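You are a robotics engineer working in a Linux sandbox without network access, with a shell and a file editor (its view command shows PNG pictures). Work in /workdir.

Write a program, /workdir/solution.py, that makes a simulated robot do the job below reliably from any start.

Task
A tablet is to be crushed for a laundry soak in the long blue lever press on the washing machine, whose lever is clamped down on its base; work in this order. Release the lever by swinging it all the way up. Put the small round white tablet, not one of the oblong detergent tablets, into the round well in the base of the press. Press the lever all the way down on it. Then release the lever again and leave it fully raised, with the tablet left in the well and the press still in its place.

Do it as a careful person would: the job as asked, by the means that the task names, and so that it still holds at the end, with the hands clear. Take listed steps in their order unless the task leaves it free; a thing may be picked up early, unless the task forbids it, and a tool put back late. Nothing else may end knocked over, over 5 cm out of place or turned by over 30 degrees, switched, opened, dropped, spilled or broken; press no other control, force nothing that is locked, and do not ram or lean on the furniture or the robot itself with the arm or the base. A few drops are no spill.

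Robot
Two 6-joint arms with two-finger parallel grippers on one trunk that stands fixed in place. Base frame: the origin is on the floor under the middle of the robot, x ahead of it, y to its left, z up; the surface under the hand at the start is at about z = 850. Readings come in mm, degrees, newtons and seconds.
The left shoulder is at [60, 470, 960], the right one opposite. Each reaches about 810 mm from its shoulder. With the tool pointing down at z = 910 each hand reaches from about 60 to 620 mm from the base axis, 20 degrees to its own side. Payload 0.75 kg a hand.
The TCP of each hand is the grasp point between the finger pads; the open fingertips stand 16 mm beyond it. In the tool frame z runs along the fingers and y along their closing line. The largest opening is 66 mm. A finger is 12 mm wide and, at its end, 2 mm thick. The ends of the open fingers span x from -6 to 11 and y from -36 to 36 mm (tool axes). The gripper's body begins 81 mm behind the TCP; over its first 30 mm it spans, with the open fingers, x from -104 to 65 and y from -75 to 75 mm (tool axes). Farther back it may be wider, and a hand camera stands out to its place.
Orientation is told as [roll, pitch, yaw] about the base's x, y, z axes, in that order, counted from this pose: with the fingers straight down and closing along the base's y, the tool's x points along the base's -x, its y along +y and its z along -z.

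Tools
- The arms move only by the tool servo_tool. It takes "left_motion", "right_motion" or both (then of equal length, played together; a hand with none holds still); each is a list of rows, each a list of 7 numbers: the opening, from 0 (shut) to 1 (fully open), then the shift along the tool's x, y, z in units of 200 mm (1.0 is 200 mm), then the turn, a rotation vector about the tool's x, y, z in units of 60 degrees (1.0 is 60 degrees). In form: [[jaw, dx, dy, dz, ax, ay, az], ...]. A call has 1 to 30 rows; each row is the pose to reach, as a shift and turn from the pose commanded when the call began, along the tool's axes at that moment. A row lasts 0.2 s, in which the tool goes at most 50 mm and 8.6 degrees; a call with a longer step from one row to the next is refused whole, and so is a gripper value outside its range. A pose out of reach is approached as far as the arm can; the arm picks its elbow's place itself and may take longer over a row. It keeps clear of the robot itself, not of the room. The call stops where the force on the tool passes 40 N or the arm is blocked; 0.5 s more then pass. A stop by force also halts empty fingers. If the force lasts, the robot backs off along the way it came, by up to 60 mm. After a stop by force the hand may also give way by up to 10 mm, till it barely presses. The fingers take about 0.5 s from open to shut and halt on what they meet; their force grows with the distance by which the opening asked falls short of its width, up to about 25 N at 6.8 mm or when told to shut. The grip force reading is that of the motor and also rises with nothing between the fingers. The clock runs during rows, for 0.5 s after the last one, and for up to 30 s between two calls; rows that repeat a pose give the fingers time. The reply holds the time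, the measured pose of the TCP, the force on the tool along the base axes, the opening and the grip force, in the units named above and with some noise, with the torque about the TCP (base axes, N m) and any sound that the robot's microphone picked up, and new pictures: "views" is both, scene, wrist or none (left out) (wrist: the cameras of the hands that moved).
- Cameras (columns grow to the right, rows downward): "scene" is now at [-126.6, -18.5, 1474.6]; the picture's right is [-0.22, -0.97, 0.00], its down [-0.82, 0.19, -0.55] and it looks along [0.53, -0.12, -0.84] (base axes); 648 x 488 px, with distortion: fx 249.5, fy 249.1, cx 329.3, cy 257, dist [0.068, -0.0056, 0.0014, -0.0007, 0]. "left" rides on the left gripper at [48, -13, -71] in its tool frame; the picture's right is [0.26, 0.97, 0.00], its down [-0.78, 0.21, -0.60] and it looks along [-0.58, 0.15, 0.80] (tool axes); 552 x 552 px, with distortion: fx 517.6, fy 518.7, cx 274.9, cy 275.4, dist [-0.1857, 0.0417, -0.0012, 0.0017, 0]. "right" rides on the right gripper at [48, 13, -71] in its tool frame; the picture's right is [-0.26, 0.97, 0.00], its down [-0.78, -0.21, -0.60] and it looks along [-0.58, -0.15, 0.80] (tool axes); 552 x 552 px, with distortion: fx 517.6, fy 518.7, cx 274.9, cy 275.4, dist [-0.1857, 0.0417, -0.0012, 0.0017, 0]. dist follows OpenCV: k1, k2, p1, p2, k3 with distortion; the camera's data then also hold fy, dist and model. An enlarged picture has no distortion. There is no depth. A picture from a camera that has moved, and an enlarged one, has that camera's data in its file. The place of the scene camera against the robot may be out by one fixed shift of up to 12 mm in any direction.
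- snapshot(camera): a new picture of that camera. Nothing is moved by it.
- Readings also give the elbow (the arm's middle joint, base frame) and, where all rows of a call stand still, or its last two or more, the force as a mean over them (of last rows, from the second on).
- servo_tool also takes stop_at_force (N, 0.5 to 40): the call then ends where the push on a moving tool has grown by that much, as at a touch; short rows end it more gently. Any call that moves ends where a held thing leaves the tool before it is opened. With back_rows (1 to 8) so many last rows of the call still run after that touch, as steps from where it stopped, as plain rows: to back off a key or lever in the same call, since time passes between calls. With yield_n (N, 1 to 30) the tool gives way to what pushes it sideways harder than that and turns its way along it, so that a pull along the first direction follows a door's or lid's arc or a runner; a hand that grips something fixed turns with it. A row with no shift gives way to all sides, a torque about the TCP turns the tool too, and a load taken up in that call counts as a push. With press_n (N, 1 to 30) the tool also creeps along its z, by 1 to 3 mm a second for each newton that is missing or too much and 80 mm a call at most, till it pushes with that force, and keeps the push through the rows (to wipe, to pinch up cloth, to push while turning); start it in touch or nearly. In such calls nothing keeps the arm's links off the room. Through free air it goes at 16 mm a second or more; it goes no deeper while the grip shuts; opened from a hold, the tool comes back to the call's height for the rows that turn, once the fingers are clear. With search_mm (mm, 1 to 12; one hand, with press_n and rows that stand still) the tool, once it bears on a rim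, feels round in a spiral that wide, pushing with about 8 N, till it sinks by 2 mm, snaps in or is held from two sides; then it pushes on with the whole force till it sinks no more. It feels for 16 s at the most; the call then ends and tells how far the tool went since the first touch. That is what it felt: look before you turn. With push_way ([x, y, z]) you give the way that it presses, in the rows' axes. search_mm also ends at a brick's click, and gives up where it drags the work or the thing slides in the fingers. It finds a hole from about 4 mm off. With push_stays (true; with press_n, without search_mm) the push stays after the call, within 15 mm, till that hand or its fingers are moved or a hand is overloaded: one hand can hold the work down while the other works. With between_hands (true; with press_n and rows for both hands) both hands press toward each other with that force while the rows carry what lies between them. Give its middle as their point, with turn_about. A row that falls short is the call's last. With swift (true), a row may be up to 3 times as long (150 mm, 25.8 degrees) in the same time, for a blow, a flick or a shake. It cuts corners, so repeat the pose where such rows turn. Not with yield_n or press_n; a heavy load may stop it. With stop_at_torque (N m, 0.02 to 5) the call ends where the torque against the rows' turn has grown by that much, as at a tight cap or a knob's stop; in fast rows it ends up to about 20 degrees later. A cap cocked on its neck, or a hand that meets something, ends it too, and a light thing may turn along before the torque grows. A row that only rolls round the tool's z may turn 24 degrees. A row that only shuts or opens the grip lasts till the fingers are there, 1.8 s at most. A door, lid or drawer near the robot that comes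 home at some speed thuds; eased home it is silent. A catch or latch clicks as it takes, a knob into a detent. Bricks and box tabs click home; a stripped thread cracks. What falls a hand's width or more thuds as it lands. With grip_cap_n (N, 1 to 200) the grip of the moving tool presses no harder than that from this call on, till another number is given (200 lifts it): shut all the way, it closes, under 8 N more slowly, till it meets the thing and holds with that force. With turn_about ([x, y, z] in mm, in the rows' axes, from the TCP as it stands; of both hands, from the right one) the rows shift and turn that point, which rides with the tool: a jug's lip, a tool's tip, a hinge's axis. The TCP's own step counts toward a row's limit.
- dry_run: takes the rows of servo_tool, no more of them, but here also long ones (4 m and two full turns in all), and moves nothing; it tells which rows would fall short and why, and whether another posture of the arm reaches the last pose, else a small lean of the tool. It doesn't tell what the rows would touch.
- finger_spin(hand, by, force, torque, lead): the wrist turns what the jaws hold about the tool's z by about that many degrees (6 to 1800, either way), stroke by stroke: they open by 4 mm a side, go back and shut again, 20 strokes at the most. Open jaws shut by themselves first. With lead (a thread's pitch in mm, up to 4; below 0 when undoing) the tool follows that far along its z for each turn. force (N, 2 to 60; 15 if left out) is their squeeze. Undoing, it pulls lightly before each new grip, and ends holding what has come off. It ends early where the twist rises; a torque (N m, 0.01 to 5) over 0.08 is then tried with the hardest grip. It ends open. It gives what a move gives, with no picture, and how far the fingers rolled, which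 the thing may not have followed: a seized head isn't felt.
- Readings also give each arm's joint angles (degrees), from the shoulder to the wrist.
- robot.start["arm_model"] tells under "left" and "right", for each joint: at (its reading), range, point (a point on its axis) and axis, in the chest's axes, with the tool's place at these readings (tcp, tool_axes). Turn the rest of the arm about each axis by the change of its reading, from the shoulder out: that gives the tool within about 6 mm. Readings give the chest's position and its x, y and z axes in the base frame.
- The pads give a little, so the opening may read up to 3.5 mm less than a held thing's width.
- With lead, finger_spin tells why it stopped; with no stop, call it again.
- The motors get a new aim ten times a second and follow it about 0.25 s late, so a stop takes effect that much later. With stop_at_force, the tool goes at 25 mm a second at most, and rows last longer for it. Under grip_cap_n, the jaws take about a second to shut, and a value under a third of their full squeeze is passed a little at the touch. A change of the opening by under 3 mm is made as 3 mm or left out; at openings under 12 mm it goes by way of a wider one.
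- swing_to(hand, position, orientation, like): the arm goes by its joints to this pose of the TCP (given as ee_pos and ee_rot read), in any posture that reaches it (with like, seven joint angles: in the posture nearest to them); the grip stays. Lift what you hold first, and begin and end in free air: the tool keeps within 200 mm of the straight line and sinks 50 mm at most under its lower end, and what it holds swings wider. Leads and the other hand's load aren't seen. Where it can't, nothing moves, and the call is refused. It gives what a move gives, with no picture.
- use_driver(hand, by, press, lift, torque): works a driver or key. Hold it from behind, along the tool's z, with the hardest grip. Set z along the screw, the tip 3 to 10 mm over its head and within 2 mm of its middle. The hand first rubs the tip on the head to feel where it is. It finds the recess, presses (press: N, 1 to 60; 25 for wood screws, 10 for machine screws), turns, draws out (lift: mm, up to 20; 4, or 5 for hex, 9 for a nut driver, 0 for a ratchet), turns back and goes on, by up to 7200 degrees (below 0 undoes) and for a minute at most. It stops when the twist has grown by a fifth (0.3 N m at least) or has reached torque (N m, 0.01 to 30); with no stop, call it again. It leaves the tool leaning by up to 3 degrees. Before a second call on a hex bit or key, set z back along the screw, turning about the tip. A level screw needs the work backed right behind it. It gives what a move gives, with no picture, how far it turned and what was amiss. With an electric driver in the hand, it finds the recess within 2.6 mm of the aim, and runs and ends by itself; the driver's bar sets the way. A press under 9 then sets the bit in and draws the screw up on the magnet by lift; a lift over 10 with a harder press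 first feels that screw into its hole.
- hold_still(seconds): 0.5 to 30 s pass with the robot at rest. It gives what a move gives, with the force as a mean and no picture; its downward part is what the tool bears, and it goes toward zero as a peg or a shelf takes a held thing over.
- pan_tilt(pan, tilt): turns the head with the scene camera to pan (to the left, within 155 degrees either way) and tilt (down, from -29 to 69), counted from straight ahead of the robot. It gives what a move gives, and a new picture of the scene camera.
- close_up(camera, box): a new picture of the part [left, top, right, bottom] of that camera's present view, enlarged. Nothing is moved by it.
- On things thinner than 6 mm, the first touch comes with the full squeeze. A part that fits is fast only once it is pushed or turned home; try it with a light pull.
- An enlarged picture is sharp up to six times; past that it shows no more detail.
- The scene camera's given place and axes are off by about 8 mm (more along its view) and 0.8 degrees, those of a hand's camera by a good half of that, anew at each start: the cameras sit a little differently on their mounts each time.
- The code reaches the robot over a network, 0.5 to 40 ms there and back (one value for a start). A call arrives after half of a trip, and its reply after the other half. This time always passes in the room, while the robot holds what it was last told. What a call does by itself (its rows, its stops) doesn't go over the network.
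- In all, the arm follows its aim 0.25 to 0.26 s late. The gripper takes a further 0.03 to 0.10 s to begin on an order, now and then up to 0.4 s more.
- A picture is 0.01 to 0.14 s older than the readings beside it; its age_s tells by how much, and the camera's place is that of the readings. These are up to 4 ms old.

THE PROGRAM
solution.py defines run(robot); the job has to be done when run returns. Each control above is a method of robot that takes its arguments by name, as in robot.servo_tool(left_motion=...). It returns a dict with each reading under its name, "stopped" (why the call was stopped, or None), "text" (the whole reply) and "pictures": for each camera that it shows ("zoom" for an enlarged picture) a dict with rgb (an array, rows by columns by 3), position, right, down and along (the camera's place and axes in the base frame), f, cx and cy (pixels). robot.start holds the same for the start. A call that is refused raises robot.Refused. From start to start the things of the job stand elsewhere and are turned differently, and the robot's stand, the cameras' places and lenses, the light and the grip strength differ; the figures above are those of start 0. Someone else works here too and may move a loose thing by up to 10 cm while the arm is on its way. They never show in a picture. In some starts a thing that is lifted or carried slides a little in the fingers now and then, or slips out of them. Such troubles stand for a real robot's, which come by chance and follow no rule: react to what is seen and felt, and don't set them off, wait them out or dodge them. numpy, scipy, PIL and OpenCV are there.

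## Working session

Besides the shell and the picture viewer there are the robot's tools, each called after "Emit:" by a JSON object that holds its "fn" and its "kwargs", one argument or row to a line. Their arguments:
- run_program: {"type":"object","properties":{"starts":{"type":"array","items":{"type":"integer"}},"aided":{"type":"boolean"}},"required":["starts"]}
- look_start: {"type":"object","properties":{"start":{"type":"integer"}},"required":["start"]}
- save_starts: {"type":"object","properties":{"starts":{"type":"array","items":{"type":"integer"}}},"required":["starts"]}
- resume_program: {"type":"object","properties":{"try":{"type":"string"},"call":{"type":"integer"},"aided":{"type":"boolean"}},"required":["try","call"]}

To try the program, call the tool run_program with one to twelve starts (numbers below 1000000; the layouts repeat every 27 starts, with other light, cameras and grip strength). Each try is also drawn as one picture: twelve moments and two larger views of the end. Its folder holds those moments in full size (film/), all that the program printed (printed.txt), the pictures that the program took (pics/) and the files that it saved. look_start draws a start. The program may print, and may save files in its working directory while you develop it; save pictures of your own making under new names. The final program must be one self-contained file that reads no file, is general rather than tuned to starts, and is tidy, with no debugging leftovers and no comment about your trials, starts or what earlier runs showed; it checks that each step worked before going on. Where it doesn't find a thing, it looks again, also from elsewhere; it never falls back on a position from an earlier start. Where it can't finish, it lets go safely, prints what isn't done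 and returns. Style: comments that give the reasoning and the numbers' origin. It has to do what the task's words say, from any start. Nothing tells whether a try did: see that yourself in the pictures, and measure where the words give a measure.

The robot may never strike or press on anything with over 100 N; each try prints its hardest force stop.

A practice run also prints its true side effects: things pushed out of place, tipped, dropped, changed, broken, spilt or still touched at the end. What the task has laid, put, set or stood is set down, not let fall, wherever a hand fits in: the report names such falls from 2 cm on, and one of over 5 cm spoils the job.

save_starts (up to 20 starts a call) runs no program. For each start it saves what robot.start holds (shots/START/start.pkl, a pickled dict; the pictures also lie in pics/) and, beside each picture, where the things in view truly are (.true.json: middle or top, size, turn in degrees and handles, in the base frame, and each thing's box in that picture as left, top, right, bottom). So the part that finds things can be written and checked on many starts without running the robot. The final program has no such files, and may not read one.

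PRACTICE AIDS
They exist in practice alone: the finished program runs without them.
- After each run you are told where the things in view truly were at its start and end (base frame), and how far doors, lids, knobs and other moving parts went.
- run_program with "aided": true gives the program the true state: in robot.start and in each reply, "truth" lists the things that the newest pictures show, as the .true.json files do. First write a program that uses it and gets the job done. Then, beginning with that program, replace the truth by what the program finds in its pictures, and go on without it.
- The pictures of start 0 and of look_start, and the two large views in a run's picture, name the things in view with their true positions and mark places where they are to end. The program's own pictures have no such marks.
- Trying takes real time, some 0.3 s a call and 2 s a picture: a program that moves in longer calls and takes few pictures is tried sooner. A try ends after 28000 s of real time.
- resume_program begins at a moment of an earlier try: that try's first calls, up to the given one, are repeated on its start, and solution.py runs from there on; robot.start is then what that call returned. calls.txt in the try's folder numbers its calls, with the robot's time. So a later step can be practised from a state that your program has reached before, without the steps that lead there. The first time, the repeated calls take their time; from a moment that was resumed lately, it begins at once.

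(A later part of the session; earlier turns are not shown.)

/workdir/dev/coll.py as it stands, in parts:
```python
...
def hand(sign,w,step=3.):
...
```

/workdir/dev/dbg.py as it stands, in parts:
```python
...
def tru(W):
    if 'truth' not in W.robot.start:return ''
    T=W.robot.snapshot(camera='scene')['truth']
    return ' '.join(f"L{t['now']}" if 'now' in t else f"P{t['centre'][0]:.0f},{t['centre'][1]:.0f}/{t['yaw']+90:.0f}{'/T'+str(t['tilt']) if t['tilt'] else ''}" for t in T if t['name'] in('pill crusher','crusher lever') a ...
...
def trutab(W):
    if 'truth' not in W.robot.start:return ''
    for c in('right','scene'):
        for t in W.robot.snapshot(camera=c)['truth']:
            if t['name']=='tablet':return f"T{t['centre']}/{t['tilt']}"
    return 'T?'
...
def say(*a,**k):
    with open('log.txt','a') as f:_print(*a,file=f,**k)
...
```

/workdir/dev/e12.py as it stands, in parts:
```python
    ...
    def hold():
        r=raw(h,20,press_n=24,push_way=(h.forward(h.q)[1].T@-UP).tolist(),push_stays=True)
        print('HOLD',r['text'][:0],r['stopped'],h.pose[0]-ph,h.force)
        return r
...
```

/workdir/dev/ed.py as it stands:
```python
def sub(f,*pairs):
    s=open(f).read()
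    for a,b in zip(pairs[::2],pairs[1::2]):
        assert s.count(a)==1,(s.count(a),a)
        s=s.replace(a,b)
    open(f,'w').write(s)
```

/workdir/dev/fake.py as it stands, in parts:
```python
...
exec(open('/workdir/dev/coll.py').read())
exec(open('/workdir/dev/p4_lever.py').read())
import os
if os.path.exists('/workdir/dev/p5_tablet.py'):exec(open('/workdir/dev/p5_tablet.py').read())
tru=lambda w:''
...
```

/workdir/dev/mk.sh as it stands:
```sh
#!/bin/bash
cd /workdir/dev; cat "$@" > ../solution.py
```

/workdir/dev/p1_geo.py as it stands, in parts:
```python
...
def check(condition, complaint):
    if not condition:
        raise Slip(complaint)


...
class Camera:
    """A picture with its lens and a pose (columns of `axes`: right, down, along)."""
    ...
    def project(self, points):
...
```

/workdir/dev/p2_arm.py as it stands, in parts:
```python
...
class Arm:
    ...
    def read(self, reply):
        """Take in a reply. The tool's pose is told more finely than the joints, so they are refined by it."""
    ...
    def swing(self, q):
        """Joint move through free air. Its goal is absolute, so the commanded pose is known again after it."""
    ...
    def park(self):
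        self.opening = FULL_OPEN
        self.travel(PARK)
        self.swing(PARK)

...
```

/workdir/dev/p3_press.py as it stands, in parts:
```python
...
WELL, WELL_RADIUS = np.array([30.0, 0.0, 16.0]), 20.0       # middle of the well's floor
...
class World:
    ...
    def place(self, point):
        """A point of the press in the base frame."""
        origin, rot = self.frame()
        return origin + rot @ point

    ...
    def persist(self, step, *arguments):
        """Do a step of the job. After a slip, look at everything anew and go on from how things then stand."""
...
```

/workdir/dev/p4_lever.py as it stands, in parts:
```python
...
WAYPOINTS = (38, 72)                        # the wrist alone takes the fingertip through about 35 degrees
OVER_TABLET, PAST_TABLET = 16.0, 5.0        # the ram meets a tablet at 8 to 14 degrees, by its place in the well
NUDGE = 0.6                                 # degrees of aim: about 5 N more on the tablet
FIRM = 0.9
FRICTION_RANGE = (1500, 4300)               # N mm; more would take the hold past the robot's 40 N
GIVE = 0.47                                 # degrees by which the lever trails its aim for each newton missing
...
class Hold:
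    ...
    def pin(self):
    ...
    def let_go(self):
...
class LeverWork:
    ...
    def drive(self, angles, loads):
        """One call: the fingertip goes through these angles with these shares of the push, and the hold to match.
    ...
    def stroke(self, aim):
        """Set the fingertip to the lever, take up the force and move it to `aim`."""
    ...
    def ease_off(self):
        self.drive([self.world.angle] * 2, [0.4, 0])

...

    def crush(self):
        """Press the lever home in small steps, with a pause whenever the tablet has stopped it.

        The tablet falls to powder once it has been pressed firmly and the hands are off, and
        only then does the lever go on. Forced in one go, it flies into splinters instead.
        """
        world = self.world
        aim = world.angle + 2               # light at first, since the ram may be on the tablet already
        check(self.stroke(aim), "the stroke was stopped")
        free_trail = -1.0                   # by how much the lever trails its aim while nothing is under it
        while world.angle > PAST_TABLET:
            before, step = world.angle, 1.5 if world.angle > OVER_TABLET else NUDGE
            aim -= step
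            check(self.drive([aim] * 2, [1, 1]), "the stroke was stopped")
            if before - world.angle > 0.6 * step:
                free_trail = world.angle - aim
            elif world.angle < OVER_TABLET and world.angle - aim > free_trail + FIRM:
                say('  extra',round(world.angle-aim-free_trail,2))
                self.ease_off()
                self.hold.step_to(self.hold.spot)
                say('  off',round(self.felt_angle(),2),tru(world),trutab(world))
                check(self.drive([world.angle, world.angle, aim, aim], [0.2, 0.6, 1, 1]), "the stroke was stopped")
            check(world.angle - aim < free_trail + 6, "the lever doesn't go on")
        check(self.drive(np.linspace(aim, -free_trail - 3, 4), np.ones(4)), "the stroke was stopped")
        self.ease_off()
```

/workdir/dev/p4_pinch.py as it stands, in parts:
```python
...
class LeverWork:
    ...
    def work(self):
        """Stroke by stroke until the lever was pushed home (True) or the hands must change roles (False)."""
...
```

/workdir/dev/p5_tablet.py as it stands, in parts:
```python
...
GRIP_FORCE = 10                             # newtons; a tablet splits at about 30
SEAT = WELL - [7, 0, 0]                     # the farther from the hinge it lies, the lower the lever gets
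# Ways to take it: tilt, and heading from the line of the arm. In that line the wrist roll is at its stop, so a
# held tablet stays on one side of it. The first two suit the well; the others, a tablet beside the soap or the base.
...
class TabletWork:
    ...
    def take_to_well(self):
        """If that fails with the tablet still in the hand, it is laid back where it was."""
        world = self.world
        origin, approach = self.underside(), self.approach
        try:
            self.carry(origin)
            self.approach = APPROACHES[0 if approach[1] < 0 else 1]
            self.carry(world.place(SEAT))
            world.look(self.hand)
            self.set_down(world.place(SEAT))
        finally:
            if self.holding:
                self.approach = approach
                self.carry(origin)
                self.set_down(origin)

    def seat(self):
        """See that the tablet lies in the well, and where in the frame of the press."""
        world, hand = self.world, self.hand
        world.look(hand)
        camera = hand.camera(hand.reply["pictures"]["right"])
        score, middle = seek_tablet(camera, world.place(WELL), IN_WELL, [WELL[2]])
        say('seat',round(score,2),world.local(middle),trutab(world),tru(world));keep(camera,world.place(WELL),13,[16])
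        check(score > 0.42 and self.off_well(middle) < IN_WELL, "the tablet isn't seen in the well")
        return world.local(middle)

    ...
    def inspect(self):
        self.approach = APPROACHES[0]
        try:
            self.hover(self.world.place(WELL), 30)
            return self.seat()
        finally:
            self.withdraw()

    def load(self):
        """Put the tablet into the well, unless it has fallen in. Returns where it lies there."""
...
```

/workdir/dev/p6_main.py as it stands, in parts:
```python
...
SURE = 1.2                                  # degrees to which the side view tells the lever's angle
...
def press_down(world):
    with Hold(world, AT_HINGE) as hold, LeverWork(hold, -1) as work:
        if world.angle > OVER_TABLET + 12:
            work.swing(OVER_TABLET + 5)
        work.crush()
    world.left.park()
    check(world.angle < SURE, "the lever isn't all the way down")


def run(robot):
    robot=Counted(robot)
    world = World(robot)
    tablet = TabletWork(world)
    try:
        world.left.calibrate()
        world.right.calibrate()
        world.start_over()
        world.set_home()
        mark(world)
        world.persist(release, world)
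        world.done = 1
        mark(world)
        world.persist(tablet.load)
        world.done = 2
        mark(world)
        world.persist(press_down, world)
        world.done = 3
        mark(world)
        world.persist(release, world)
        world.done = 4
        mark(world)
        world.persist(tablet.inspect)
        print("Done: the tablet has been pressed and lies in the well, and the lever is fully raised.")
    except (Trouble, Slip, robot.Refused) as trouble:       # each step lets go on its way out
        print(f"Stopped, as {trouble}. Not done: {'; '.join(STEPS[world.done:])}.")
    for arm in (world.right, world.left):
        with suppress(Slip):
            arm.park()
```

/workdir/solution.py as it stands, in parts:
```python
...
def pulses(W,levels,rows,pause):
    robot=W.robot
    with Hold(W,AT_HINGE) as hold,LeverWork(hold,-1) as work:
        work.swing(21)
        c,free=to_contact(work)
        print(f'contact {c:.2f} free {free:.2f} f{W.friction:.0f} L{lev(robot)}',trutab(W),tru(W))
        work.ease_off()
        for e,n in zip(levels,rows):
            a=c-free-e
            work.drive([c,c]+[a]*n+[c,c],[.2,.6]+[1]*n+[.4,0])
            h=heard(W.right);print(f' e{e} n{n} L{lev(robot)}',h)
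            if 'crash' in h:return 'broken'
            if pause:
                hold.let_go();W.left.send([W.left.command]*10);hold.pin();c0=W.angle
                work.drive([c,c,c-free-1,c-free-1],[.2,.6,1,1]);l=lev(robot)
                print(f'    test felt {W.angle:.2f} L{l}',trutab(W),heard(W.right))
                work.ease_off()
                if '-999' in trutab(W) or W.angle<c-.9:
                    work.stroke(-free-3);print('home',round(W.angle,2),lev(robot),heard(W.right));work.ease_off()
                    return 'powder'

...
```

```bash
cd /workdir/dev; cp p4_lever.py p4_v4.py; cp p6_main.py p6_v4.py; python - <<'EOF'
from ed import sub
s=open('p4_lever.py').read()
i=s.index('    def crush(self):')
s=s[:i]+'''    def pause(self):
        """Take both hands off the press for some seconds. The right arm keeps its posture, and so its friction."""
        angle = self.world.angle
        self.drive([angle, angle, angle + 4, angle + 8], [0.4, 0, 0, 0])
        self.hold.let_go()
        self.hand.read(self.world.robot.hold_still(seconds=4))
        say('  off',tru(self.world),trutab(self.world))
        self.hold.pin()
        self.world.angle = angle
        self.drive([angle + 4, angle], [0, 0])

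    def crush(self):
        """Press on the tablet, a little harder each time, till the ram goes through it. False if it never does.

        A tablet that has been pressed firmly crumbles once the press is left alone.
        Forced in one go, it flies into splinters instead.
        """
        world = self.world
        aim = world.angle + 1
        check(self.stroke(aim), "the stroke was stopped")
        trails = []
        while world.angle > OVER_TABLET:
            aim -= 1
            check(self.drive([aim] * 2, [1, 1]) and world.angle - aim < 8, "the lever doesn't go on")
            trails.append(world.angle - aim)
        free = np.median(trails[-4:])       # by how much the lever trails its aim while nothing is under it
        say('free',round(free,2),trutab(world))
        for firm in FIRMNESS:
            while world.angle - aim < free + firm:
                aim -= NUDGE
                check(self.drive([aim] * 2, [1, 1]), "the stroke was stopped")
                if world.angle < PAST_TABLET:
                    self.ease_off()
                    return True
            say('  extra',round(world.angle-aim-free,2),round(world.angle,2),tru(world),trutab(world))
            self.pause()
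            aim = world.angle - free + 1    # light at first, since the ram lies on the tablet already
            check(self.drive([aim] * 5, [0.2, 0.5, 0.8, 1, 1]), "the stroke was stopped")
        self.ease_off()
        return False

    def press_home(self):
        """The last degrees, with a third more than the hinge's friction against the stop."""
        check(self.stroke(0.5), "the stroke was stopped")
        self.drive([0.5] * 4, [1.15, 1.3, 1.3, 1.3])
        self.world.angle = 0.0
        self.ease_off()
'''
open('p4_lever.py','w').write(s)
sub('p4_lever.py','''OVER_TABLET, PAST_TABLET = 16.0, 5.0        # the ram meets a tablet at 8 to 14 degrees, by its place in the well
NUDGE = 0.6                                 # degrees of aim: about 5 N more on the tablet
FIRM = 0.9
''','''OVER_TABLET, PAST_TABLET = 14.5, 6.5        # the ram meets a tablet at 8 to 14 degrees, by its place in the well
NUDGE = 0.4                                 # degrees of aim: about 3 N more on the tablet
FIRMNESS = (2.0, 2.3, 2.6, 2.6)
''')
sub('p5_tablet.py','''SEAT = WELL - [7, 0, 0]                     # the farther from the hinge it lies, the lower the lever gets
''','')
s=open('p5_tablet.py').read().replace('world.place(SEAT)','world.place(WELL)');open('p5_tablet.py','w').write(s)
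sub('p6_main.py','''        if world.angle > OVER_TABLET + 12:
            work.swing(OVER_TABLET + 5)
        work.crush()
    world.left.park()
    check(world.angle < SURE, "the lever isn't all the way down")
''','''        work.swing(21)
        if work.crush():
            work.press_home()
    world.left.park()
    say('DOWN',world.angle,tru(world))
''')
sub('p6_main.py','''        world.persist(tablet.inspect)
''','''        with suppress(Slip):tablet.inspect()
''')
EOF
./mk.sh p1_geo.py p2_arm.py p3_press.py p4_lever.py p5_tablet.py p6_main.py dbg.py; python -c "import ast;ast.parse(open('/workdir/solution.py').read())"
```

```text
(no output)
```

Emit:
{"fn": "run_program", "kwargs": {
  "starts": [39,40,38,24,45,46],
  "aided": true
}}

```text
start 39: the program ran to its end; ended at 488 s after 434 calls; force stops 0; side effects: none; picture: runs/137_start39/film.png
truly, at the start (base frame, mm): crusher lever middle [471.0, 0.0, 885.0], turned to 0.0 degrees (shut -100.0, open 0.0); tablet middle [464.0, -120.0, 879.0], turned 90.0 degrees; pill crusher top [504.0, 0.0, 863.0], turned -90.0 degrees; gall soap bar middle [464.0, -120.0, 863.0], turned 90.0 degrees; button middle [484.0, 100.0, 852.0], turned 90.0 degrees; pill crusher middle [474.0, 0.0, 872.0], turned -90.0 degrees; washing machine program dial middle [299.0, -65.0, 776.0], turned to -0.0 degrees (shut 0.0, open 315.0); sponge middle [500.0, -280.0, 866.0]; washing machine soap drawer middle [390.0, 116.0, 770.0], slid to 0.0 (shut 0.0, open 200.0); washing machine power button middle [307.0, -220.0, 760.0], slid to -0.0 (shut 0.0, open 2.0); tumble dryer start button middle [287.0, 305.0, 760.0], slid to -0.0 (shut 0.0, open 2.0); washing machine start button middle [307.0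, -325.0, 760.0], slid to -0.0 (shut 0.0, open 2.0)
truly, at the end (base frame, mm): crusher lever middle [568.0, 12.0, 968.0], turned to -100.0 degrees (shut -100.0, open 0.0); tablet middle [501.0, 4.0, 869.0], turned 101.0 degrees; pill crusher top [505.0, 6.0, 863.0], turned -85.0 degrees; sponge middle [500.0, -280.0, 866.0]; cleaning cloth middle [468.0, 402.0, 853.0], its own corners [[579.0, 288.0, 854.0], [584.0, 505.0, 853.0], [364.0, 512.0, 854.0], [359.0, 294.0, 853.0]], 100% lying open; gall soap bar middle [465.0, -117.0, 863.0], turned 90.0 degrees; button middle [484.0, 100.0, 852.0], turned 90.0 degrees; dosing cup middle [634.0, 140.0, 880.0], turned 90.0 degrees; washing machine start button middle [307.0, -325.0, 760.0], slid to -0.0 (shut 0.0, open 2.0); tumble dryer start button middle [287.0, 305.0, 760.0], slid to -0.0 (shut 0.0, open 2.0); washing machine power button middle [307.0, -220.0, 760.0], slid to -0.0 (shut 0.0, open 2.0); spray bottle trigger middle [840.0, -263.0, 1075.0], turned to -0.0 degrees (shut 0.0, open 20.0); pill crusher middle [475.0, 3.0, 872.0], turned -85.0 degrees; bottle cap middle [734.0, 20.0, 1063.0], turned -90.0 degrees; tumble dryer power button middle [287.0, 410.0, 760.0], slid to -0.0 (shut 0.0, open 2.0); washing machine soap drawer middle [390.0, 116.0, 770.0], slid to 0.0 (shut 0.0, open 200.0)
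truly, parts that move: crusher lever turns from -100 (shut) to 0 (open) degrees: 0 at the start, -100 to 0 on the way, -100 at the end; washing machine program dial turns from 0 (shut) to 315 (open) degrees: -0 at the start, -0 to -0 on the way, -0 at the end; washing machine soap drawer slides from 0 (shut) to 200 (open) mm: 0 at the start, 0 to 0 on the way, 0 at the end; washing machine power button slides from 0 (shut) to 2 (open) mm: -0 at the start, -0 to -0 on the way, -0 at the end; tumble dryer start button slides from 0 (shut) to 2 (open) mm: -0 at the start, -0 to -0 on the way, -0 at the end; washing machine start button slides from 0 (shut) to 2 (open) mm: -0 at the start, -0 to -0 on the way, -0 at the end; tumble dryer power button slides from 0 (shut) to 2 (open) mm: -0 at the start, -0 to -0 on the way, -0 at the end; spray bottle trigger turns from 0 (shut) to 20 (open) degrees: -0 at the start, -0 to -0 on the way, -0 at the end
Done: the tablet has been pressed and lies in the well, and the lever is fully raised.

start 40: the program ran to its end; ended at 483 s after 428 calls; force stops 0; side effects: none; picture: runs/137_start40/film.png
truly, at the start (base frame, mm): crusher lever middle [448.0, 0.0, 885.0], turned to 0.0 degrees (shut -100.0, open 0.0); tablet middle [441.0, -120.0, 879.0], turned 90.0 degrees; pill crusher top [481.0, 0.0, 863.0], turned -90.0 degrees; gall soap bar middle [441.0, -120.0, 863.0], turned 90.0 degrees; button middle [461.0, 100.0, 852.0], turned 90.0 degrees; pill crusher middle [451.0, 0.0, 872.0], turned -90.0 degrees; washing machine program dial middle [349.0, -65.0, 776.0], turned to -0.0 degrees (shut 0.0, open 315.0); washing machine power button middle [357.0, -220.0, 760.0], slid to -0.0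 (shut 0.0, open 2.0); washing machine soap drawer middle [440.0, 116.0, 770.0], slid to 0.0 (shut 0.0, open 200.0); sponge middle [550.0, -280.0, 866.0]; dosing cup middle [611.0, 140.0, 880.0], turned 90.0 degrees; tumble dryer start button middle [337.0, 305.0, 760.0], slid to -0.0 (shut 0.0, open 2.0)
truly, at the end (base frame, mm): crusher lever middle [545.0, 1.0, 968.0], turned to -100.0 degrees (shut -100.0, open 0.0); tablet middle [-24650.0, 40800.0, -99997.0], turned 94.0 degrees; pill crusher top [481.0, 1.0, 863.0], turned -89.0 degrees; sponge middle [550.0, -280.0, 866.0]; cleaning cloth middle [518.0, 402.0, 853.0], its own corners [[629.0, 288.0, 854.0], [634.0, 505.0, 853.0], [414.0, 512.0, 854.0], [409.0, 294.0, 853.0]], 100% lying open; gall soap bar middle [441.0, -117.0, 863.0], turned 90.0 degrees; button middle [461.0, 100.0, 852.0], turned 90.0 degrees; dosing cup middle [611.0, 140.0, 880.0], turned 90.0 degrees; washing machine start button middle [357.0, -325.0, 760.0], slid to -0.0 (shut 0.0, open 2.0); spray bottle trigger middle [817.0, -263.0, 1075.0], turned to -0.0 degrees (shut 0.0, open 20.0); washing machine power button middle [357.0, -220.0, 760.0], slid to -0.0 (shut 0.0, open 2.0); bottle cap middle [711.0, 20.0, 1063.0], turned -90.0 degrees; detergent tablet middle [710.0, -230.0, 861.0], turned 102.0 degrees; pill crusher middle [451.0, 0.0, 872.0], turned -89.0 degrees; washing machine soap drawer middle [440.0, 116.0, 770.0], slid to 0.0 (shut 0.0, open 200.0); detergent tablet middle [710.0, -170.0, 861.0], turned 108.0 degrees
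truly, parts that move: crusher lever turns from -100 (shut) to 0 (open) degrees: 0 at the start, -100 to 0 on the way, -100 at the end; washing machine program dial turns from 0 (shut) to 315 (open) degrees: -0 at the start, -0 to -0 on the way, -0 at the end; washing machine power button slides from 0 (shut) to 2 (open) mm: -0 at the start, -0 to -0 on the way, -0 at the end; washing machine soap drawer slides from 0 (shut) to 200 (open) mm: 0 at the start, 0 to 0 on the way, 0 at the end; tumble dryer start button slides from 0 (shut) to 2 (open) mm: -0 at the start, -0 to -0 on the way, -0 at the end; tumble dryer power button slides from 0 (shut) to 2 (open) mm: -0 at the start, -0 to -0 on the way, -0 at the end; washing machine start button slides from 0 (shut) to 2 (open) mm: -0 at the start, -0 to -0 on the way, -0 at the end; spray bottle trigger turns from 0 (shut) to 20 (open) degrees: -0 at the start, -0 to -0 on the way, -0 at the end
Done: the tablet has been pressed and lies in the well, and the lever is fully raised.

start 38: the program ran to its end; ended at 387 s after 320 calls; force stops 0; side effects: none; picture: runs/137_start38/film.png
truly, at the start (base frame, mm): crusher lever middle [382.0, 0.0, 885.0], turned to 0.0 degrees (shut -100.0, open 0.0); tablet middle [375.0, -120.0, 879.0], turned 90.0 degrees; pill crusher top [415.0, 0.0, 863.0], turned -90.0 degrees; gall soap bar middle [375.0, -120.0, 863.0], turned 90.0 degrees; button middle [395.0, 100.0, 852.0], turned 90.0 degrees; pill crusher middle [385.0, 0.0, 872.0], turned -90.0 degrees; washing machine program dial middle [299.0, -65.0, 776.0], turned to -0.0 degrees (shut 0.0, open 315.0); bottle cap middle [645.0, 20.0, 1063.0], turned -90.0 degrees; dosing cup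 middle [545.0, 140.0, 880.0], turned 90.0 degrees; washing machine soap drawer middle [390.0, 116.0, 770.0], slid to 0.0 (shut 0.0, open 200.0); sponge middle [500.0, -280.0, 866.0]; washing machine power button middle [307.0, -220.0, 760.0], slid to -0.0 (shut 0.0, open 2.0); laundry liquid bottle middle [645.0, 20.0, 959.0], turned -90.0 degrees; tumble dryer start button middle [287.0, 305.0, 760.0], slid to -0.0 (shut 0.0, open 2.0); washing machine start button middle [307.0, -325.0, 760.0], slid to -0.0 (shut 0.0, open 2.0)
truly, at the end (base frame, mm): crusher lever middle [478.0, 0.0, 968.0], turned to -100.0 degrees (shut -100.0, open 0.0); tablet middle [-24700.0, 40800.0, -99997.0], turned 94.0 degrees; pill crusher top [415.0, 0.0, 863.0], turned -90.0 degrees; sponge middle [500.0, -280.0, 866.0]; cleaning cloth middle [468.0, 402.0, 853.0], its own corners [[579.0, 288.0, 854.0], [584.0, 505.0, 853.0], [364.0, 512.0, 854.0], [359.0, 294.0, 853.0]], 100% lying open; spray bottle trigger middle [751.0, -263.0, 1075.0], turned to -0.0 degrees (shut 0.0, open 20.0); dosing cup middle [545.0, 140.0, 880.0], turned 90.0 degrees; gall soap bar middle [374.0, -115.0, 863.0], turned 90.0 degrees; button middle [395.0, 100.0, 852.0], turned 90.0 degrees; bottle cap middle [645.0, 20.0, 1063.0], turned -90.0 degrees; detergent tablet middle [644.0, -230.0, 861.0], turned 102.0 degrees; spray bottle middle [744.0, -300.0, 985.0], turned -100.0 degrees; detergent tablet middle [644.0, -170.0, 861.0], turned 108.0 degrees; tablet tub middle [665.0, -200.0, 872.0], turned 90.0 degrees; detergent tablet middle [686.0, -230.0, 861.0], turned 90.0 degrees; washing machine start button middle [307.0, -325.0, 760.0], slid to -0.0 (shut 0.0, open 2.0)
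truly, parts that move: crusher lever turns from -100 (shut) to 0 (open) degrees: 0 at the start, -100 to 0 on the way, -100 at the end; washing machine program dial turns from 0 (shut) to 315 (open) degrees: -0 at the start, -0 to -0 on the way, -0 at the end; washing machine soap drawer slides from 0 (shut) to 200 (open) mm: 0 at the start, 0 to 0 on the way, 0 at the end; washing machine power button slides from 0 (shut) to 2 (open) mm: -0 at the start, -0 to -0 on the way, -0 at the end; tumble dryer start button slides from 0 (shut) to 2 (open) mm: -0 at the start, -0 to -0 on the way, -0 at the end; washing machine start button slides from 0 (shut) to 2 (open) mm: -0 at the start, -0 to -0 on the way, -0 at the end; tumble dryer power button slides from 0 (shut) to 2 (open) mm: -0 at the start, -0 to -0 on the way, -0 at the end; spray bottle trigger turns from 0 (shut) to 20 (open) degrees: -0 at the start, -0 to -0 on the way, -0 at the end
Done: the tablet has been pressed and lies in the well, and the lever is fully raised.

start 24: the program ran to its end; ended at 388 s after 327 calls; force stops 0; side effects: none; picture: runs/137_start24/film.png
truly, at the start (base frame, mm): crusher lever middle [380.0, 0.0, 885.0], turned to 0.0 degrees (shut -100.0, open 0.0); tablet middle [373.0, -120.0, 879.0], turned 90.0 degrees; pill crusher top [413.0, 0.0, 863.0], turned -90.0 degrees; gall soap bar middle [373.0, -120.0, 863.0], turned 90.0 degrees; pill crusher middle [383.0, 0.0, 872.0], turned -90.0 degrees; button middle [393.0, 100.0, 852.0], turned 90.0 degrees; bottle cap middle [643.0, 20.0, 1063.0], turned -90.0 degrees; dosing cup middle [543.0, 140.0, 880.0], turned 90.0 degrees; washing machine program dial middle [299.0, -65.0, 776.0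], turned to -0.0 degrees (shut 0.0, open 315.0); washing machine soap drawer middle [390.0, 116.0, 770.0], slid to 0.0 (shut 0.0, open 200.0); sponge middle [500.0, -280.0, 866.0]; washing machine power button middle [307.0, -220.0, 760.0], slid to -0.0 (shut 0.0, open 2.0); laundry liquid bottle middle [643.0, 20.0, 959.0], turned -90.0 degrees
truly, at the end (base frame, mm): crusher lever middle [476.0, -1.0, 968.0], turned to -100.0 degrees (shut -100.0, open 0.0); tablet middle [-24716.0, 40790.0, -99997.0], turned 95.0 degrees; pill crusher top [412.0, 0.0, 863.0], turned -90.0 degrees; sponge middle [500.0, -280.0, 866.0]; cleaning cloth middle [468.0, 402.0, 853.0], its own corners [[579.0, 288.0, 854.0], [584.0, 505.0, 853.0], [364.0, 512.0, 854.0], [359.0, 294.0, 853.0]], 100% lying open; spray bottle trigger middle [750.0, -263.0, 1075.0], turned to -0.0 degrees (shut 0.0, open 20.0); dosing cup middle [543.0, 140.0, 880.0], turned 90.0 degrees; gall soap bar middle [374.0, -119.0, 863.0], turned 91.0 degrees; bottle cap middle [643.0, 20.0, 1063.0], turned -90.0 degrees; button middle [393.0, 100.0, 852.0], turned 90.0 degrees; detergent tablet middle [642.0, -230.0, 861.0], turned 102.0 degrees; spray bottle middle [744.0, -299.0, 985.0], turned -100.0 degrees; detergent tablet middle [642.0, -170.0, 861.0], turned 108.0 degrees; tablet tub middle [663.0, -200.0, 872.0], turned 90.0 degrees; detergent tablet middle [684.0, -230.0, 861.0], turned 90.0 degrees; washing machine start button middle [307.0, -325.0, 760.0], slid to -0.0 (shut 0.0, open 2.0)
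truly, parts that move: crusher lever turns from -100 (shut) to 0 (open) degrees: 0 at the start, -100 to 0 on the way, -100 at the end; washing machine program dial turns from 0 (shut) to 315 (open) degrees: -0 at the start, -0 to -0 on the way, -0 at the end; washing machine soap drawer slides from 0 (shut) to 200 (open) mm: 0 at the start, 0 to 0 on the way, 0 at the end; washing machine power button slides from 0 (shut) to 2 (open) mm: -0 at the start, -0 to -0 on the way, -0 at the end; tumble dryer start button slides from 0 (shut) to 2 (open) mm: -0 at the start, -0 to -0 on the way, -0 at the end; washing machine start button slides from 0 (shut) to 2 (open) mm: -0 at the start, -0 to -0 on the way, -0 at the end; spray bottle trigger turns from 0 (shut) to 20 (open) degrees: -0 at the start, -0 to -0 on the way, -0 at the end; washer tap turns from 0 (shut) to 90 (open) degrees: 90 at the start, 90 to 90 on the way, 90 at the end
Done: the tablet has been pressed and lies in the well, and the lever is fully raised.

start 45: the program ran to its end; ended at 382 s after 325 calls; force stops 0; side effects: none; picture: runs/137_start45/film.png
truly, at the start (base frame, mm): crusher lever middle [455.0, 50.0, 885.0], turned to 0.0 degrees (shut -100.0, open 0.0); tablet middle [448.0, -70.0, 879.0], turned 90.0 degrees; pill crusher top [488.0, 50.0, 863.0], turned -90.0 degrees; button middle [468.0, 150.0, 852.0], turned 90.0 degrees; pill crusher middle [458.0, 50.0, 872.0], turned -90.0 degrees; gall soap bar middle [448.0, -70.0, 863.0], turned 90.0 degrees; washing machine program dial middle [349.0, -15.0, 776.0], turned to -0.0 degrees (shut 0.0, open 315.0); washing machine soap drawer middle [440.0, 166.0, 770.0], slid to 0.0 (shut 0.0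, open 200.0); washing machine start button middle [357.0, -275.0, 760.0], slid to -0.0 (shut 0.0, open 2.0)
truly, at the end (base frame, mm): crusher lever middle [552.0, 60.0, 968.0], turned to -100.0 degrees (shut -100.0, open 0.0); tablet middle [-24650.0, 40850.0, -99997.0], turned 95.0 degrees; pill crusher top [488.0, 54.0, 863.0], turned -84.0 degrees; sponge middle [550.0, -230.0, 866.0]; button middle [468.0, 150.0, 852.0], turned 90.0 degrees; cleaning cloth middle [518.0, 452.0, 853.0], its own corners [[629.0, 338.0, 854.0], [634.0, 555.0, 853.0], [414.0, 562.0, 854.0], [409.0, 344.0, 853.0]], 100% lying open; dosing cup middle [618.0, 190.0, 880.0], turned 90.0 degrees; gall soap bar middle [450.0, -72.0, 863.0], turned 91.0 degrees; bottle cap middle [718.0, 70.0, 1063.0], turned -90.0 degrees; pill crusher middle [458.0, 51.0, 872.0], turned -84.0 degrees; washing machine start button middle [357.0, -275.0, 760.0], slid to -0.0 (shut 0.0, open 2.0); washing machine soap drawer middle [440.0, 166.0, 770.0], slid to 0.0 (shut 0.0, open 200.0); spray bottle trigger middle [825.0, -213.0, 1075.0], turned to -0.0 degrees (shut 0.0, open 20.0); washing machine power button middle [357.0, -170.0, 760.0], slid to -0.0 (shut 0.0, open 2.0); laundry liquid bottle middle [718.0, 70.0, 959.0], turned -90.0 degrees; detergent tablet middle [717.0, -180.0, 861.0], turned 102.0 degrees
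truly, parts that move: crusher lever turns from -100 (shut) to 0 (open) degrees: 0 at the start, -100 to 0 on the way, -100 at the end; washing machine program dial turns from 0 (shut) to 315 (open) degrees: -0 at the start, -0 to -0 on the way, -0 at the end; washing machine soap drawer slides from 0 (shut) to 200 (open) mm: 0 at the start, 0 to 0 on the way, 0 at the end; washing machine start button slides from 0 (shut) to 2 (open) mm: -0 at the start, -0 to -0 on the way, -0 at the end; tumble dryer start button slides from 0 (shut) to 2 (open) mm: -0 at the start, -0 to -0 on the way, -0 at the end; tumble dryer power button slides from 0 (shut) to 2 (open) mm: -0 at the start, -0 to -0 on the way, -0 at the end; spray bottle trigger turns from 0 (shut) to 20 (open) degrees: -0 at the start, -0 to -0 on the way, -0 at the end; washing machine power button slides from 0 (shut) to 2 (open) mm: -0 at the start, -0 to -0 on the way, -0 at the end
Done: the tablet has been pressed and lies in the well, and the lever is fully raised.

start 46: the program ran to its end; ended at 416 s after 362 calls; force stops 0; side effects: none; picture: runs/137_start46/film.png
truly, at the start (base frame, mm): crusher lever middle [451.0, 0.0, 885.0], turned to 0.0 degrees (shut -100.0, open 0.0); tablet middle [444.0, -120.0, 879.0], turned 90.0 degrees; pill crusher top [484.0, 0.0, 863.0], turned -90.0 degrees; gall soap bar middle [444.0, -120.0, 863.0], turned 90.0 degrees; button middle [464.0, 100.0, 852.0], turned 90.0 degrees; pill crusher middle [454.0, 0.0, 872.0], turned -90.0 degrees; washing machine program dial middle [349.0, -65.0, 776.0], turned to -0.0 degrees (shut 0.0, open 315.0); washing machine power button middle [357.0, -220.0, 760.0], slid to -0.0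 (shut 0.0, open 2.0); washing machine soap drawer middle [440.0, 116.0, 770.0], slid to 0.0 (shut 0.0, open 200.0); sponge middle [550.0, -280.0, 866.0]; tumble dryer start button middle [337.0, 305.0, 760.0], slid to -0.0 (shut 0.0, open 2.0); dosing cup middle [614.0, 140.0, 880.0], turned 90.0 degrees
truly, at the end (base frame, mm): crusher lever middle [548.0, 5.0, 968.0], turned to -100.0 degrees (shut -100.0, open 0.0); tablet middle [-24650.0, 40800.0, -99997.0], turned 99.0 degrees; pill crusher top [485.0, 2.0, 863.0], turned -87.0 degrees; sponge middle [550.0, -280.0, 866.0]; cleaning cloth middle [518.0, 402.0, 853.0], its own corners [[629.0, 288.0, 854.0], [634.0, 505.0, 853.0], [414.0, 512.0, 854.0], [409.0, 294.0, 853.0]], 100% lying open; gall soap bar middle [444.0, -116.0, 863.0], turned 90.0 degrees; button middle [464.0, 100.0, 852.0], turned 90.0 degrees; dosing cup middle [614.0, 140.0, 880.0], turned 90.0 degrees; washing machine start button middle [357.0, -325.0, 760.0], slid to -0.0 (shut 0.0, open 2.0); spray bottle trigger middle [820.0, -263.0, 1075.0], turned to -0.0 degrees (shut 0.0, open 20.0); tumble dryer start button middle [337.0, 305.0, 760.0], slid to -0.0 (shut 0.0, open 2.0); washing machine power button middle [357.0, -220.0, 760.0], slid to -0.0 (shut 0.0, open 2.0); bottle cap middle [714.0, 20.0, 1063.0], turned -90.0 degrees; detergent tablet middle [713.0, -230.0, 861.0], turned 102.0 degrees; tumble dryer power button middle [337.0, 410.0, 760.0], slid to -0.0 (shut 0.0, open 2.0); pill crusher middle [455.0, 0.0, 872.0], turned -87.0 degrees
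truly, parts that move: crusher lever turns from -100 (shut) to 0 (open) degrees: 0 at the start, -100 to 0 on the way, -100 at the end; washing machine program dial turns from 0 (shut) to 315 (open) degrees: -0 at the start, -0 to -0 on the way, -0 at the end; washing machine power button slides from 0 (shut) to 2 (open) mm: -0 at the start, -0 to -0 on the way, -0 at the end; washing machine soap drawer slides from 0 (shut) to 200 (open) mm: 0 at the start, 0 to 0 on the way, 0 at the end; tumble dryer start button slides from 0 (shut) to 2 (open) mm: -0 at the start, -0 to -0 on the way, -0 at the end; tumble dryer power button slides from 0 (shut) to 2 (open) mm: -0 at the start, -0 to -0 on the way, -0 at the end; washing machine start button slides from 0 (shut) to 2 (open) mm: -0 at the start, -0 to -0 on the way, -0 at the end; spray bottle trigger turns from 0 (shut) to 20 (open) degrees: -0 at the start, -0 to -0 on the way, -0 at the end
Done: the tablet has been pressed and lies in the well, and the lever is fully raised.
```

```bash
cd /workdir; grep -h -E '^(free|  extra|  off|DOWN|side view|seat|.*looking again|Stopped)' runs/137_start{39,40,38,24,45,46}/log.txt | cut -c1-140; echo; awk '/^free/{f=1} f' runs/137_start39/log.txt | head -90 | cut -c1-110
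```

```text
side view -0.0 [473.8   6.5] 0.1 L0.0 P474,0/0
side view 101.1 [9.6 6.4] 3.1 L-100.0 P484,6/3
seat 0.7 [31.5 -0.6 19. ] T[506.0, 5.0, 869.0]/0 L-99.8 P476,5/3
free -0.41 T[506.0, 2.0, 869.0]/0
  extra 2.23 10.7 L-10.1 P475,3/2 T[505.0, 2.0, 869.0]/5
  off L-10.6 P472,5/3 T[503.0, 5.0, 869.0]/1
  extra 2.44 10.54 L-9.8 P474,2/2 T[504.0, 2.0, 869.0]/5
  off L-10.4 P472,5/4 T[502.0, 5.0, 869.0]/1
  extra 2.63 10.17 L-9.5 P473,3/3 T[502.0, 2.0, 869.0]/5
  off L-10.1 P472,3/3 T[501.0, 3.0, 869.0]/1
  extra 2.86 10.04 L-9.4 P474,1/2 T[501.0, 1.0, 869.0]/5
  off L-9.9 P472,4/4 T[499.0, 5.0, 869.0]/1
side view 10.0 [-4.6  2. ] 3.4 L-9.8 P474,1/3
DOWN 9.979741887857955 L-9.8 P476,1/3
side view 101.1 [7.8 3.8] 6.3 L-100.0 P484,4/6
side view 0.1 [449.7   3. ] -0.2 L0.0 P451,0/0
side view 100.6 [5.6 7.1] 2.4 L-100.0 P456,7/2
seat 0.62 [29.5  0.5 19. ] T[481.0, 4.0, 869.0]/0 L-100.0 P451,2/3
free 0.07 T[480.0, 0.0, 869.0]/0
  extra 2.04 10.26 L-9.8 P450,0/1 T[480.0, 1.0, 869.0]/5
  off L-10.4 P450,1/2 T[479.0, 2.0, 869.0]/0
  extra 2.44 9.7 L-9.3 P451,0/0 T[479.0, 0.0, 869.0]/4
  off L-10.1 P450,1/1 T[478.0, 2.0, 869.0]/0
  extra 2.89 9.59 L-9.2 P452,-2/-1 T[480.0, -2.0, 869.0]/5
  off L-9.9 P452,-1/-1 T[-24650.0, 40800.0, -99997.0]/0
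side view -0.0 [ 0.  -2.1] -1.6 L0.0 P452,-2/-2
DOWN -0.017721206560470038 L0.0 P452,-2/-2
side view 100.5 [ 9.8 -2.2] 1.7 L-100.0 P461,-2/1
side view -0.0 [380.5  10.3] -0.1 L0.0 P385,0/0
side view 100.7 [10.3  2.5] 1.1 L-100.0 P395,3/1
seat 0.65 [29.4  2.  19. ] T[413.0, 4.0, 869.0]/0 L-100.0 P383,2/1
free 0.02 T[418.0, 0.0, 869.0]/0
  extra 2.09 10.48 L-9.7 P389,-2/0 T[418.0, 0.0, 869.0]/5
  off L-10.2 P389,-1/0 T[-24700.0, 40800.0, -99997.0]/1
side view -0.0 [ 3.2 -2.8] -1.4 L0.0 P390,-3/-1
DOWN -0.023483771622775387 L0.0 P390,-3/-1
side view 100.6 [13.8 -5.4] 0.5 L-100.0 P399,-5/1
side view -0.0 [382.7   9.6] -0.6 L0.0 P383,0/0
side view 100.9 [ 8.9 -0.4] 3.2 L-100.0 P392,-1/3
seat 0.59 [31.   0.5 19. ] T[412.0, 2.0, 869.0]/0 L-100.0 P381,1/2
free -0.33 T[416.0, -2.0, 869.0]/0
  extra 2.25 11.21 L-9.9 P385,-3/0 T[416.0, -2.0, 869.0]/4
  off L-10.6 P385,-2/0 T[-24716.0, 40790.0, -99997.0]/1
side view 0.1 [ 1.7 -3.3] -0.4 L0.0 P386,-4/-1
DOWN 0.08584862246544615 L0.0 P386,-4/-1
side view 101.0 [11.4 -6.2] 1.9 L-100.0 P395,-7/1
side view 0.1 [464.2  54.1] 0.0 L0.0 P458,50/0
side view 100.8 [12.  -2.4] 5.1 L-100.0 P470,48/4
seat 0.76 [30.5 -0.5 19. ] T[488.0, 53.0, 869.0]/0 L-100.0 P458,53/4
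free -0.45 T[486.0, 51.0, 869.0]/0
  extra 2.07 10.46 L-9.9 P456,52/3 T[485.0, 51.0, 869.0]/5
  off L-10.4 P456,52/3 T[-24650.0, 40850.0, -99997.0]/1
side view -0.0 [-3.   0.6] 2.9 L0.0 P457,50/2
DOWN -0.005282473460528429 L0.0 P456,51/2
side view 100.8 [11.1  0.6] 6.9 L-100.0 P470,50/6
side view -0.1 [456.9   1.7] 0.2 L0.0 P454,0/0
side view 101.0 [14.2 -0.8] 4.0 L-100.0 P468,-2/3
seat 0.62 [31.  2. 19.] T[484.0, 4.0, 869.0]/0 L-100.0 P453,1/2
free -0.43 T[487.0, 1.0, 869.0]/0
  extra 2.23 10.87 L-10.4 P456,-2/1 T[487.0, 1.0, 869.0]/3
  off L-10.7 P456,0/2 T[486.0, 3.0, 869.0]/1
  extra 2.54 10.41 L-9.7 P457,-1/1 T[486.0, 1.0, 869.0]/4
  off L-10.3 P456,1/2 T[-24650.0, 40800.0, -99997.0]/1
side view -0.2 [1.3 0.3] 2.0 L0.0 P457,0/1
DOWN -0.15739315629629252 L0.0 P457,0/2
side view 101.1 [15.6 -1.3] 4.6 L-100.0 P471,-3/4

free -0.41 T[506.0, 2.0, 869.0]/0
>13.7 felt 13.38 f1522 H[0.  0.  0.1] F8,25 L-12.8 P475,3/2 
>13.3 felt 12.77 f1522 H[-0.   0.1 -0. ] F13,26 L-12.1 P475,3/2 
>12.9 felt 12.67 f1522 H[ 0. -0.  0.] F8,25 L-12.1 P475,3/2 
>12.5 felt 12.07 f1522 H[ 0.  -0.1 -0. ] F8,28 L-11.4 P475,3/2 
>12.1 felt 12.07 f1522 H[0. 0. 0.] F18,27 L-11.3 P475,3/2 
>11.7 felt 11.41 f1522 H[ 0.  -0.  -0.1] F10,27 L-10.8 P475,3/2 
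>11.3 felt 11.26 f1522 H[ 0.  0. -0.] F14,27 L-10.6 P475,3/2 
>10.9 felt 11.24 f1522 H[-0. -0.  0.] F13,28 L-10.6 P475,3/2 
>10.5 felt 11.14 f1522 H[ 0.  0. -0.] F15,28 L-10.5 P475,3/2 
>10.1 felt 10.97 f1522 H[ 0.  0. -0.] F10,28 L-10.3 P475,3/2 
>9.7 felt 10.91 f1522 H[0.1 0.  0. ] F13,28 L-10.3 P475,3/2 
>9.3 felt 10.78 f1522 H[-0.1 -0.1 -0. ] F9,28 L-10.1 P475,3/2 
>8.9 felt 10.70 f1522 H[0.1 0.1 0. ] F17,29 L-10.1 P475,3/2 
  extra 2.23 10.7 L-10.1 P475,3/2 T[505.0, 2.0, 869.0]/5
  off L-10.6 P472,5/3 T[503.0, 5.0, 869.0]/1
pin [50.3 26.7 12.4]
>12.1 felt 11.29 f1522 H[ 0.1  0.  -0.8] F7,27 L-10.5 P474,2/2 
>11.7 felt 11.08 f1522 H[ 0.1  0.  -0. ] F9,26 L-10.4 P474,2/2 
>11.3 felt 11.03 f1522 H[ 0. -0.  0.] F8,26 L-10.4 P474,2/2 
>10.9 felt 10.88 f1522 H[-0.1  0.  -0. ] F9,27 L-10.2 P474,2/2 
>10.5 felt 10.85 f1522 H[ 0.  0. -0.] F10,26 L-10.1 P474,2/2 
>10.1 felt 10.78 f1522 H[-0.   0.1 -0.1] F11,25 L-10.1 P474,2/2 
>9.7 felt 10.69 f1522 H[ 0.  -0.1 -0. ] F10,27 L-10.0 P474,2/2 
>9.3 felt 10.62 f1522 H[-0.   0.1  0. ] F11,27 L-9.9 P474,2/2 
>8.9 felt 10.58 f1522 H[0. 0. 0.] F14,27 L-9.9 P474,2/2 
>8.5 felt 10.54 f1522 H[0. 0. 0.] F9,27 L-9.8 P474,2/2 
  extra 2.44 10.54 L-9.8 P474,2/2 T[504.0, 2.0, 869.0]/5
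  off L-10.4 P472,5/4 T[502.0, 5.0, 869.0]/1
pin [50.9 28.2 12.5]
>12.0 felt 10.99 f1522 H[ 0.2 -0.3 -1.1] F6,32 L-10.2 P473,3/3 
>11.6 felt 10.88 f1522 H[ 0.   0.1 -0. ] F9,29 L-10.2 P473,3/3 
>11.2 felt 10.84 f1522 H[-0. -0.  0.] F8,29 L-10.2 P473,3/3 
>10.8 felt 10.80 f1522 H[0. 0. 0.] F10,28 L-10.1 P473,3/3 
>10.4 felt 10.74 f1522 H[0. 0. 0.] F12,29 L-10.0 P473,3/3 
>10.0 felt 10.64 f1522 H[ 0.  -0.1  0.1] F9,28 L-9.9 P473,3/3 
>9.6 felt 10.53 f1522 H[-0.   0.1 -0.1] F13,28 L-9.8 P473,3/3 
>9.2 felt 10.44 f1522 H[0.  0.  0.1] F11,28 L-9.8 P473,3/3 
>8.8 felt 10.28 f1522 H[-0.1 -0.1 -0. ] F9,28 L-9.6 P473,3/3 
>8.4 felt 10.24 f1522 H[0.1 0.1 0. ] F14,28 L-9.6 P473,3/3 
>8.0 felt 10.17 f1522 H[0. 0. 0.] F14,28 L-9.5 P473,3/3 
  extra 2.63 10.17 L-9.5 P473,3/3 T[502.0, 2.0, 869.0]/5
  off L-10.1 P472,3/3 T[501.0, 3.0, 869.0]/1
pin [49.5 27.3 12. ]
>11.6 felt 10.81 f1522 H[ 0.1  0.  -0.5] F7,29 L-10.0 P474,1/2 
>11.2 felt 10.71 f1522 H[ 0.1 -0.  -0.1] F11,29 L-10.0 P474,1/2 
>10.8 felt 10.64 f1522 H[ 0.  0. -0.] F8,29 L-9.9 P474,1/2 
>10.4 felt 10.64 f1522 H[0. 0. 0.] F14,28 L-9.9 P474,1/2 
>10.0 felt 10.43 f1522 H[-0. -0.  0.] F7,29 L-9.7 P474,1/2 
>9.6 felt 10.26 f1522 H[-0. -0.  0.] F8,29 L-9.6 P474,1/2 
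>9.2 felt 10.20 f1522 H[-0.   0.1  0. ] F15,28 L-9.5 P474,1/2 
>8.8 felt 10.15 f1522 H[-0.1 -0.2  0. ] F9,29 L-9.5 P474,1/2 
>8.4 felt 10.11 f1522 H[0. 0. 0.] F9,29 L-9.4 P474,1/2 
>8.0 felt 10.05 f1522 H[0. 0. 0.] F12,29 L-9.4 P474,1/2 
>7.6 felt 10.04 f1522 H[ 0.  -0.  -0.1] F11,28 L-9.4 P474,1/2 
  extra 2.86 10.04 L-9.4 P474,1/2 T[501.0, 1.0, 869.0]/5
  off L-9.9 P472,4/4 T[499.0, 5.0, 869.0]/1
pin [51.1 27.2 12.3]
>11.4 felt 10.58 f1522 H[ 0.3  0.  -0.7] F6,26 L-9.8 P474,2/3 
side view 10.0 [-4.6  2. ] 3.4 L-9.8 P474,1/3
drag [ 4.6 -2. ] [ 4.8 -2.4 -0.3] L-9.8 P478,-1/3
DOWN 9.979741887857955 L-9.8 P476,1/3
[369] pin [-43.   21.4  12.9]
>38.0 felt 37.47 f1522 H[ 0.1  0.1 -0.5] F12,26 L-37.2 P476,0/4 
>72.0 felt 71.36 f1662 H[ 0.5  0.2 -0.7] F13,29 L-71.9 P476,1/4 
pin [-53.7   2.4  12.7]
>105.0 felt 99.14 f1831 H[ 9.   5.  -0.5] F19,30 L-100.0 P486,4/6 
side view 101.1 [7.8 3.8] 6.3 L-100.0 P484,4/6
drag [-7.8 -3.8] [-8.  -2.4 -0.3] L-100.0 P476,2/6
[422] seat 0.72 [25.9 -1.7 19. ] T[501.0, 4.0, 869.0]/0 L-100.0 P475,3/5
Done: the tablet has been pressed and lies in the well, and the lever is fully raised.
```

```bash
cd /workdir; for s in 39 40 38 24 45 46; do echo -n "$s: "; grep -B1 '^  extra' runs/137_start$s/log.txt | grep '^>' | awk '{print $4,$(NF-2)}' | tr '\n' ' '; echo; done; for d in runs/130_start* runs/127_start39; do echo "## $d"; grep -E '^(f[0-9]|e[0-9]|contact)' $d/log.txt | cut -c1-130; done; ls runs | tail -32 | tr '\n' ' '
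```

```text
39: f1522 F17,29 f1522 F9,27 f1522 F14,28 f1522 F11,28 
40: f1617 F15,28 f1617 F16,29 f1617 F16,31 
38: f1889 F14,27 
24: f2485 F17,27 
45: f2698 F19,29 
46: f2367 F18,31 f2367 F17,32 
## runs/130_start41
f4281 free -0.03
contact 11.76 tr0.88 (-10.2, 'T31,1/5')
e1 11.53 x0.78 -9.9 T31,1/4  | off -10.7 T31,0/1 | P
## runs/130_start42
f1783 free -0.47
contact 11.33 tr0.72 (-10.5, 'T31,0/2')
e1 11.19 x0.86 -10.3 T30,0/3  | off -10.7 T30,0/0 | T
e1.5 11.04 x1.22 -10.0 T30,-1/3  | off -10.5 T30,0/1 | P
## runs/130_start43
f2381 free -0.94
contact 11.27 tr0.59 (-10.8, 'T31,1/1')
e1 11.04 x0.77 -10.4 T31,1/2  | off -10.6 T31,1/1 | T
e1.5 10.87 x1.10 -10.3 T31,0/2  | off -10.5 T30,0/1 | T
e2 10.74 x1.47 -10.0 T30,0/3  | off -10.3 T29,0/1 | T
e2.5 10.53 x1.75 -9.8 T29,1/3  | off -10.1 T28,2/1 | T
e3 10.15 x1.88 -9.5 T28,1/4  | off -10.0 T28,1/1 | P
## runs/130_start44
f2256 free -0.12
contact 11.33 tr0.60 (-10.5, 'T30,-1/1')
e1 11.06 x0.73 -10.2 T30,0/2  | off -10.4 T30,0/0 | T
e1.5 10.82 x0.99 -9.8 T29,-0/3  | off -10.3 T29,-0/0 | P
## runs/130_start62
f3277 free -0.66
contact 10.77 tr0.69 (-10.5, 'T29,-0/0')
e1 10.15 x0.38 -9.9 T29,-0/2  | off -10.1 T29,-0/1 | T
e1.5 10.02 x0.75 -9.7 T28,-1/3  | off -10.0 T28,-1/2 | T
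e2 9.82 x1.06 -9.6 T28,-0/3  | off -9.9 T28,-0/2 | T
e2.5 9.50 x1.23 -9.3 T27,-0/3  | off -9.8 T27,-0/1 | P
## runs/130_start65
f3197 free -0.60
contact 10.46 tr0.82 (-10.0, 'T29,0/3')
e1 10.24 x0.78 -9.8 T29,0/3  | off -10.2 T29,0/1 | P
## runs/130_start66
f2476 free -0.00
contact 11.24 tr1.25 (-10.9, 'T32,-1/2')
e1 10.94 x0.70 -10.7 T32,-1/3  | off -10.9 T31,-1/1 | T
e1.5 10.92 x1.18 -10.4 T31,-2/3  | off -10.7 T31,-2/2 | T
e2 10.61 x1.37 -10.2 T30,-1/3  | off -10.6 T30,-1/1 | P
## runs/130_start67
f3066 free -0.01
contact 10.97 tr0.81 (-10.8, 'T32,0/2')
e1 10.55 x0.58 -10.5 T32,0/3  | off -10.9 T31,0/1 | P
## runs/127_start39
f1593 free -0.54 [-0.66, -0.35, -0.26, -0.33, -0.4, -0.64, -0.3, -0.54, -0.61] -11.9 felt 12.74
contact 10.76 tr0.95 (-9.9, 'T30,-1/3')
e1 | 10.64 x0.88 F10 -9.8 T29,0/3  | 10.58 x0.82 F18 -9.7 T29,-1/3  | off -10.2 T29,-1/1 | free -10.2 T28,-0/1
e1.5 | 10.83 x1.57 F18 -9.7 T28,0/3  | 10.76 x1.50 F13 -9.7 T28,0/3  | off -10.1 T28,0/0 | free -10.1 T28,0/0
e2 | 10.38 x1.62 F13 -9.4 T28,0/4  | 10.34 x1.58 F13 -9.3 T28,0/4  | off -10.0 T28,0/1 | free -10.0 T27,0/0
e2.5 | 10.23 x1.97 F14 -9.2 T27,-1/4  | 10.18 x1.92 F14 -9.2 T27,-1/4  | off -9.9 T27,-1/0 | free -9.9 T27,-1/0
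e3 | 10.07 x2.31 F17 -9.1 T27,-1/4  | 10.00 x2.24 F16 -9.1 T27,-1/4  | off -12.3 BROKEN | free -12.3 BROKEN
121_start37 121_start38 121_start39 121_start40 122_start39 123_start35 124_start39 125_start35 126_start39 127_start39 128_start35 129_start38 130_start41 130_start42 130_start43 130_start44 130_start62 130_start65 130_start66 130_start67 131_start42 132_start39 133_start67 134_start39 135_start43 136_start39 137_start24 137_start38 137_start39 137_start40 137_start45 137_start46 
```

```bash
cd /workdir; cat > dev/t_heap.py <<'EOF'
import glob,pickle,sys
for f in('p1_geo.py','p2_arm.py','p3_press.py'):exec(open('/workdir/dev/'+f).read())
BASE_TOP=11
exec(open('/workdir/dev/p5_tablet.py').read())
from PIL import Image
def top(cam,near,half=30,g=.25,z=None):
    s=np.arange(-half,half+.01,g)
    grid=np.stack(np.broadcast_arrays(near[0]-s[:,None],near[1]-s,near[2] if z is None else z),-1)
    px=cam.project(grid.reshape(-1,3)).reshape(*grid.shape[:2],2).astype(np.float32)
    return cv2.remap(cam.picture['rgb'],px,None,cv2.INTER_LINEAR)
if __name__=='__main__':
    rows=[]
    for d in sys.argv[1:]:
        fs=sorted(glob.glob(f'/workdir/runs/{d}/tab_*.pkl'));col=[]
        for f in fs[-2:]:
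            pic,p,ax,a=pickle.load(open(f,'rb'));cam=Camera(pic,p,ax)
            col.append(top(cam,a[0]))
        col.append(cv2.resize(pic['rgb'],(241,241),interpolation=cv2.INTER_AREA))
        rows.append(np.vstack(col))
    Image.fromarray(np.hstack(rows)).save('/workdir/pics/heaps2.png')
EOF
python dev/t_heap.py 137_start{39,40,38,24,45,46}
```

```text
(no output)
```

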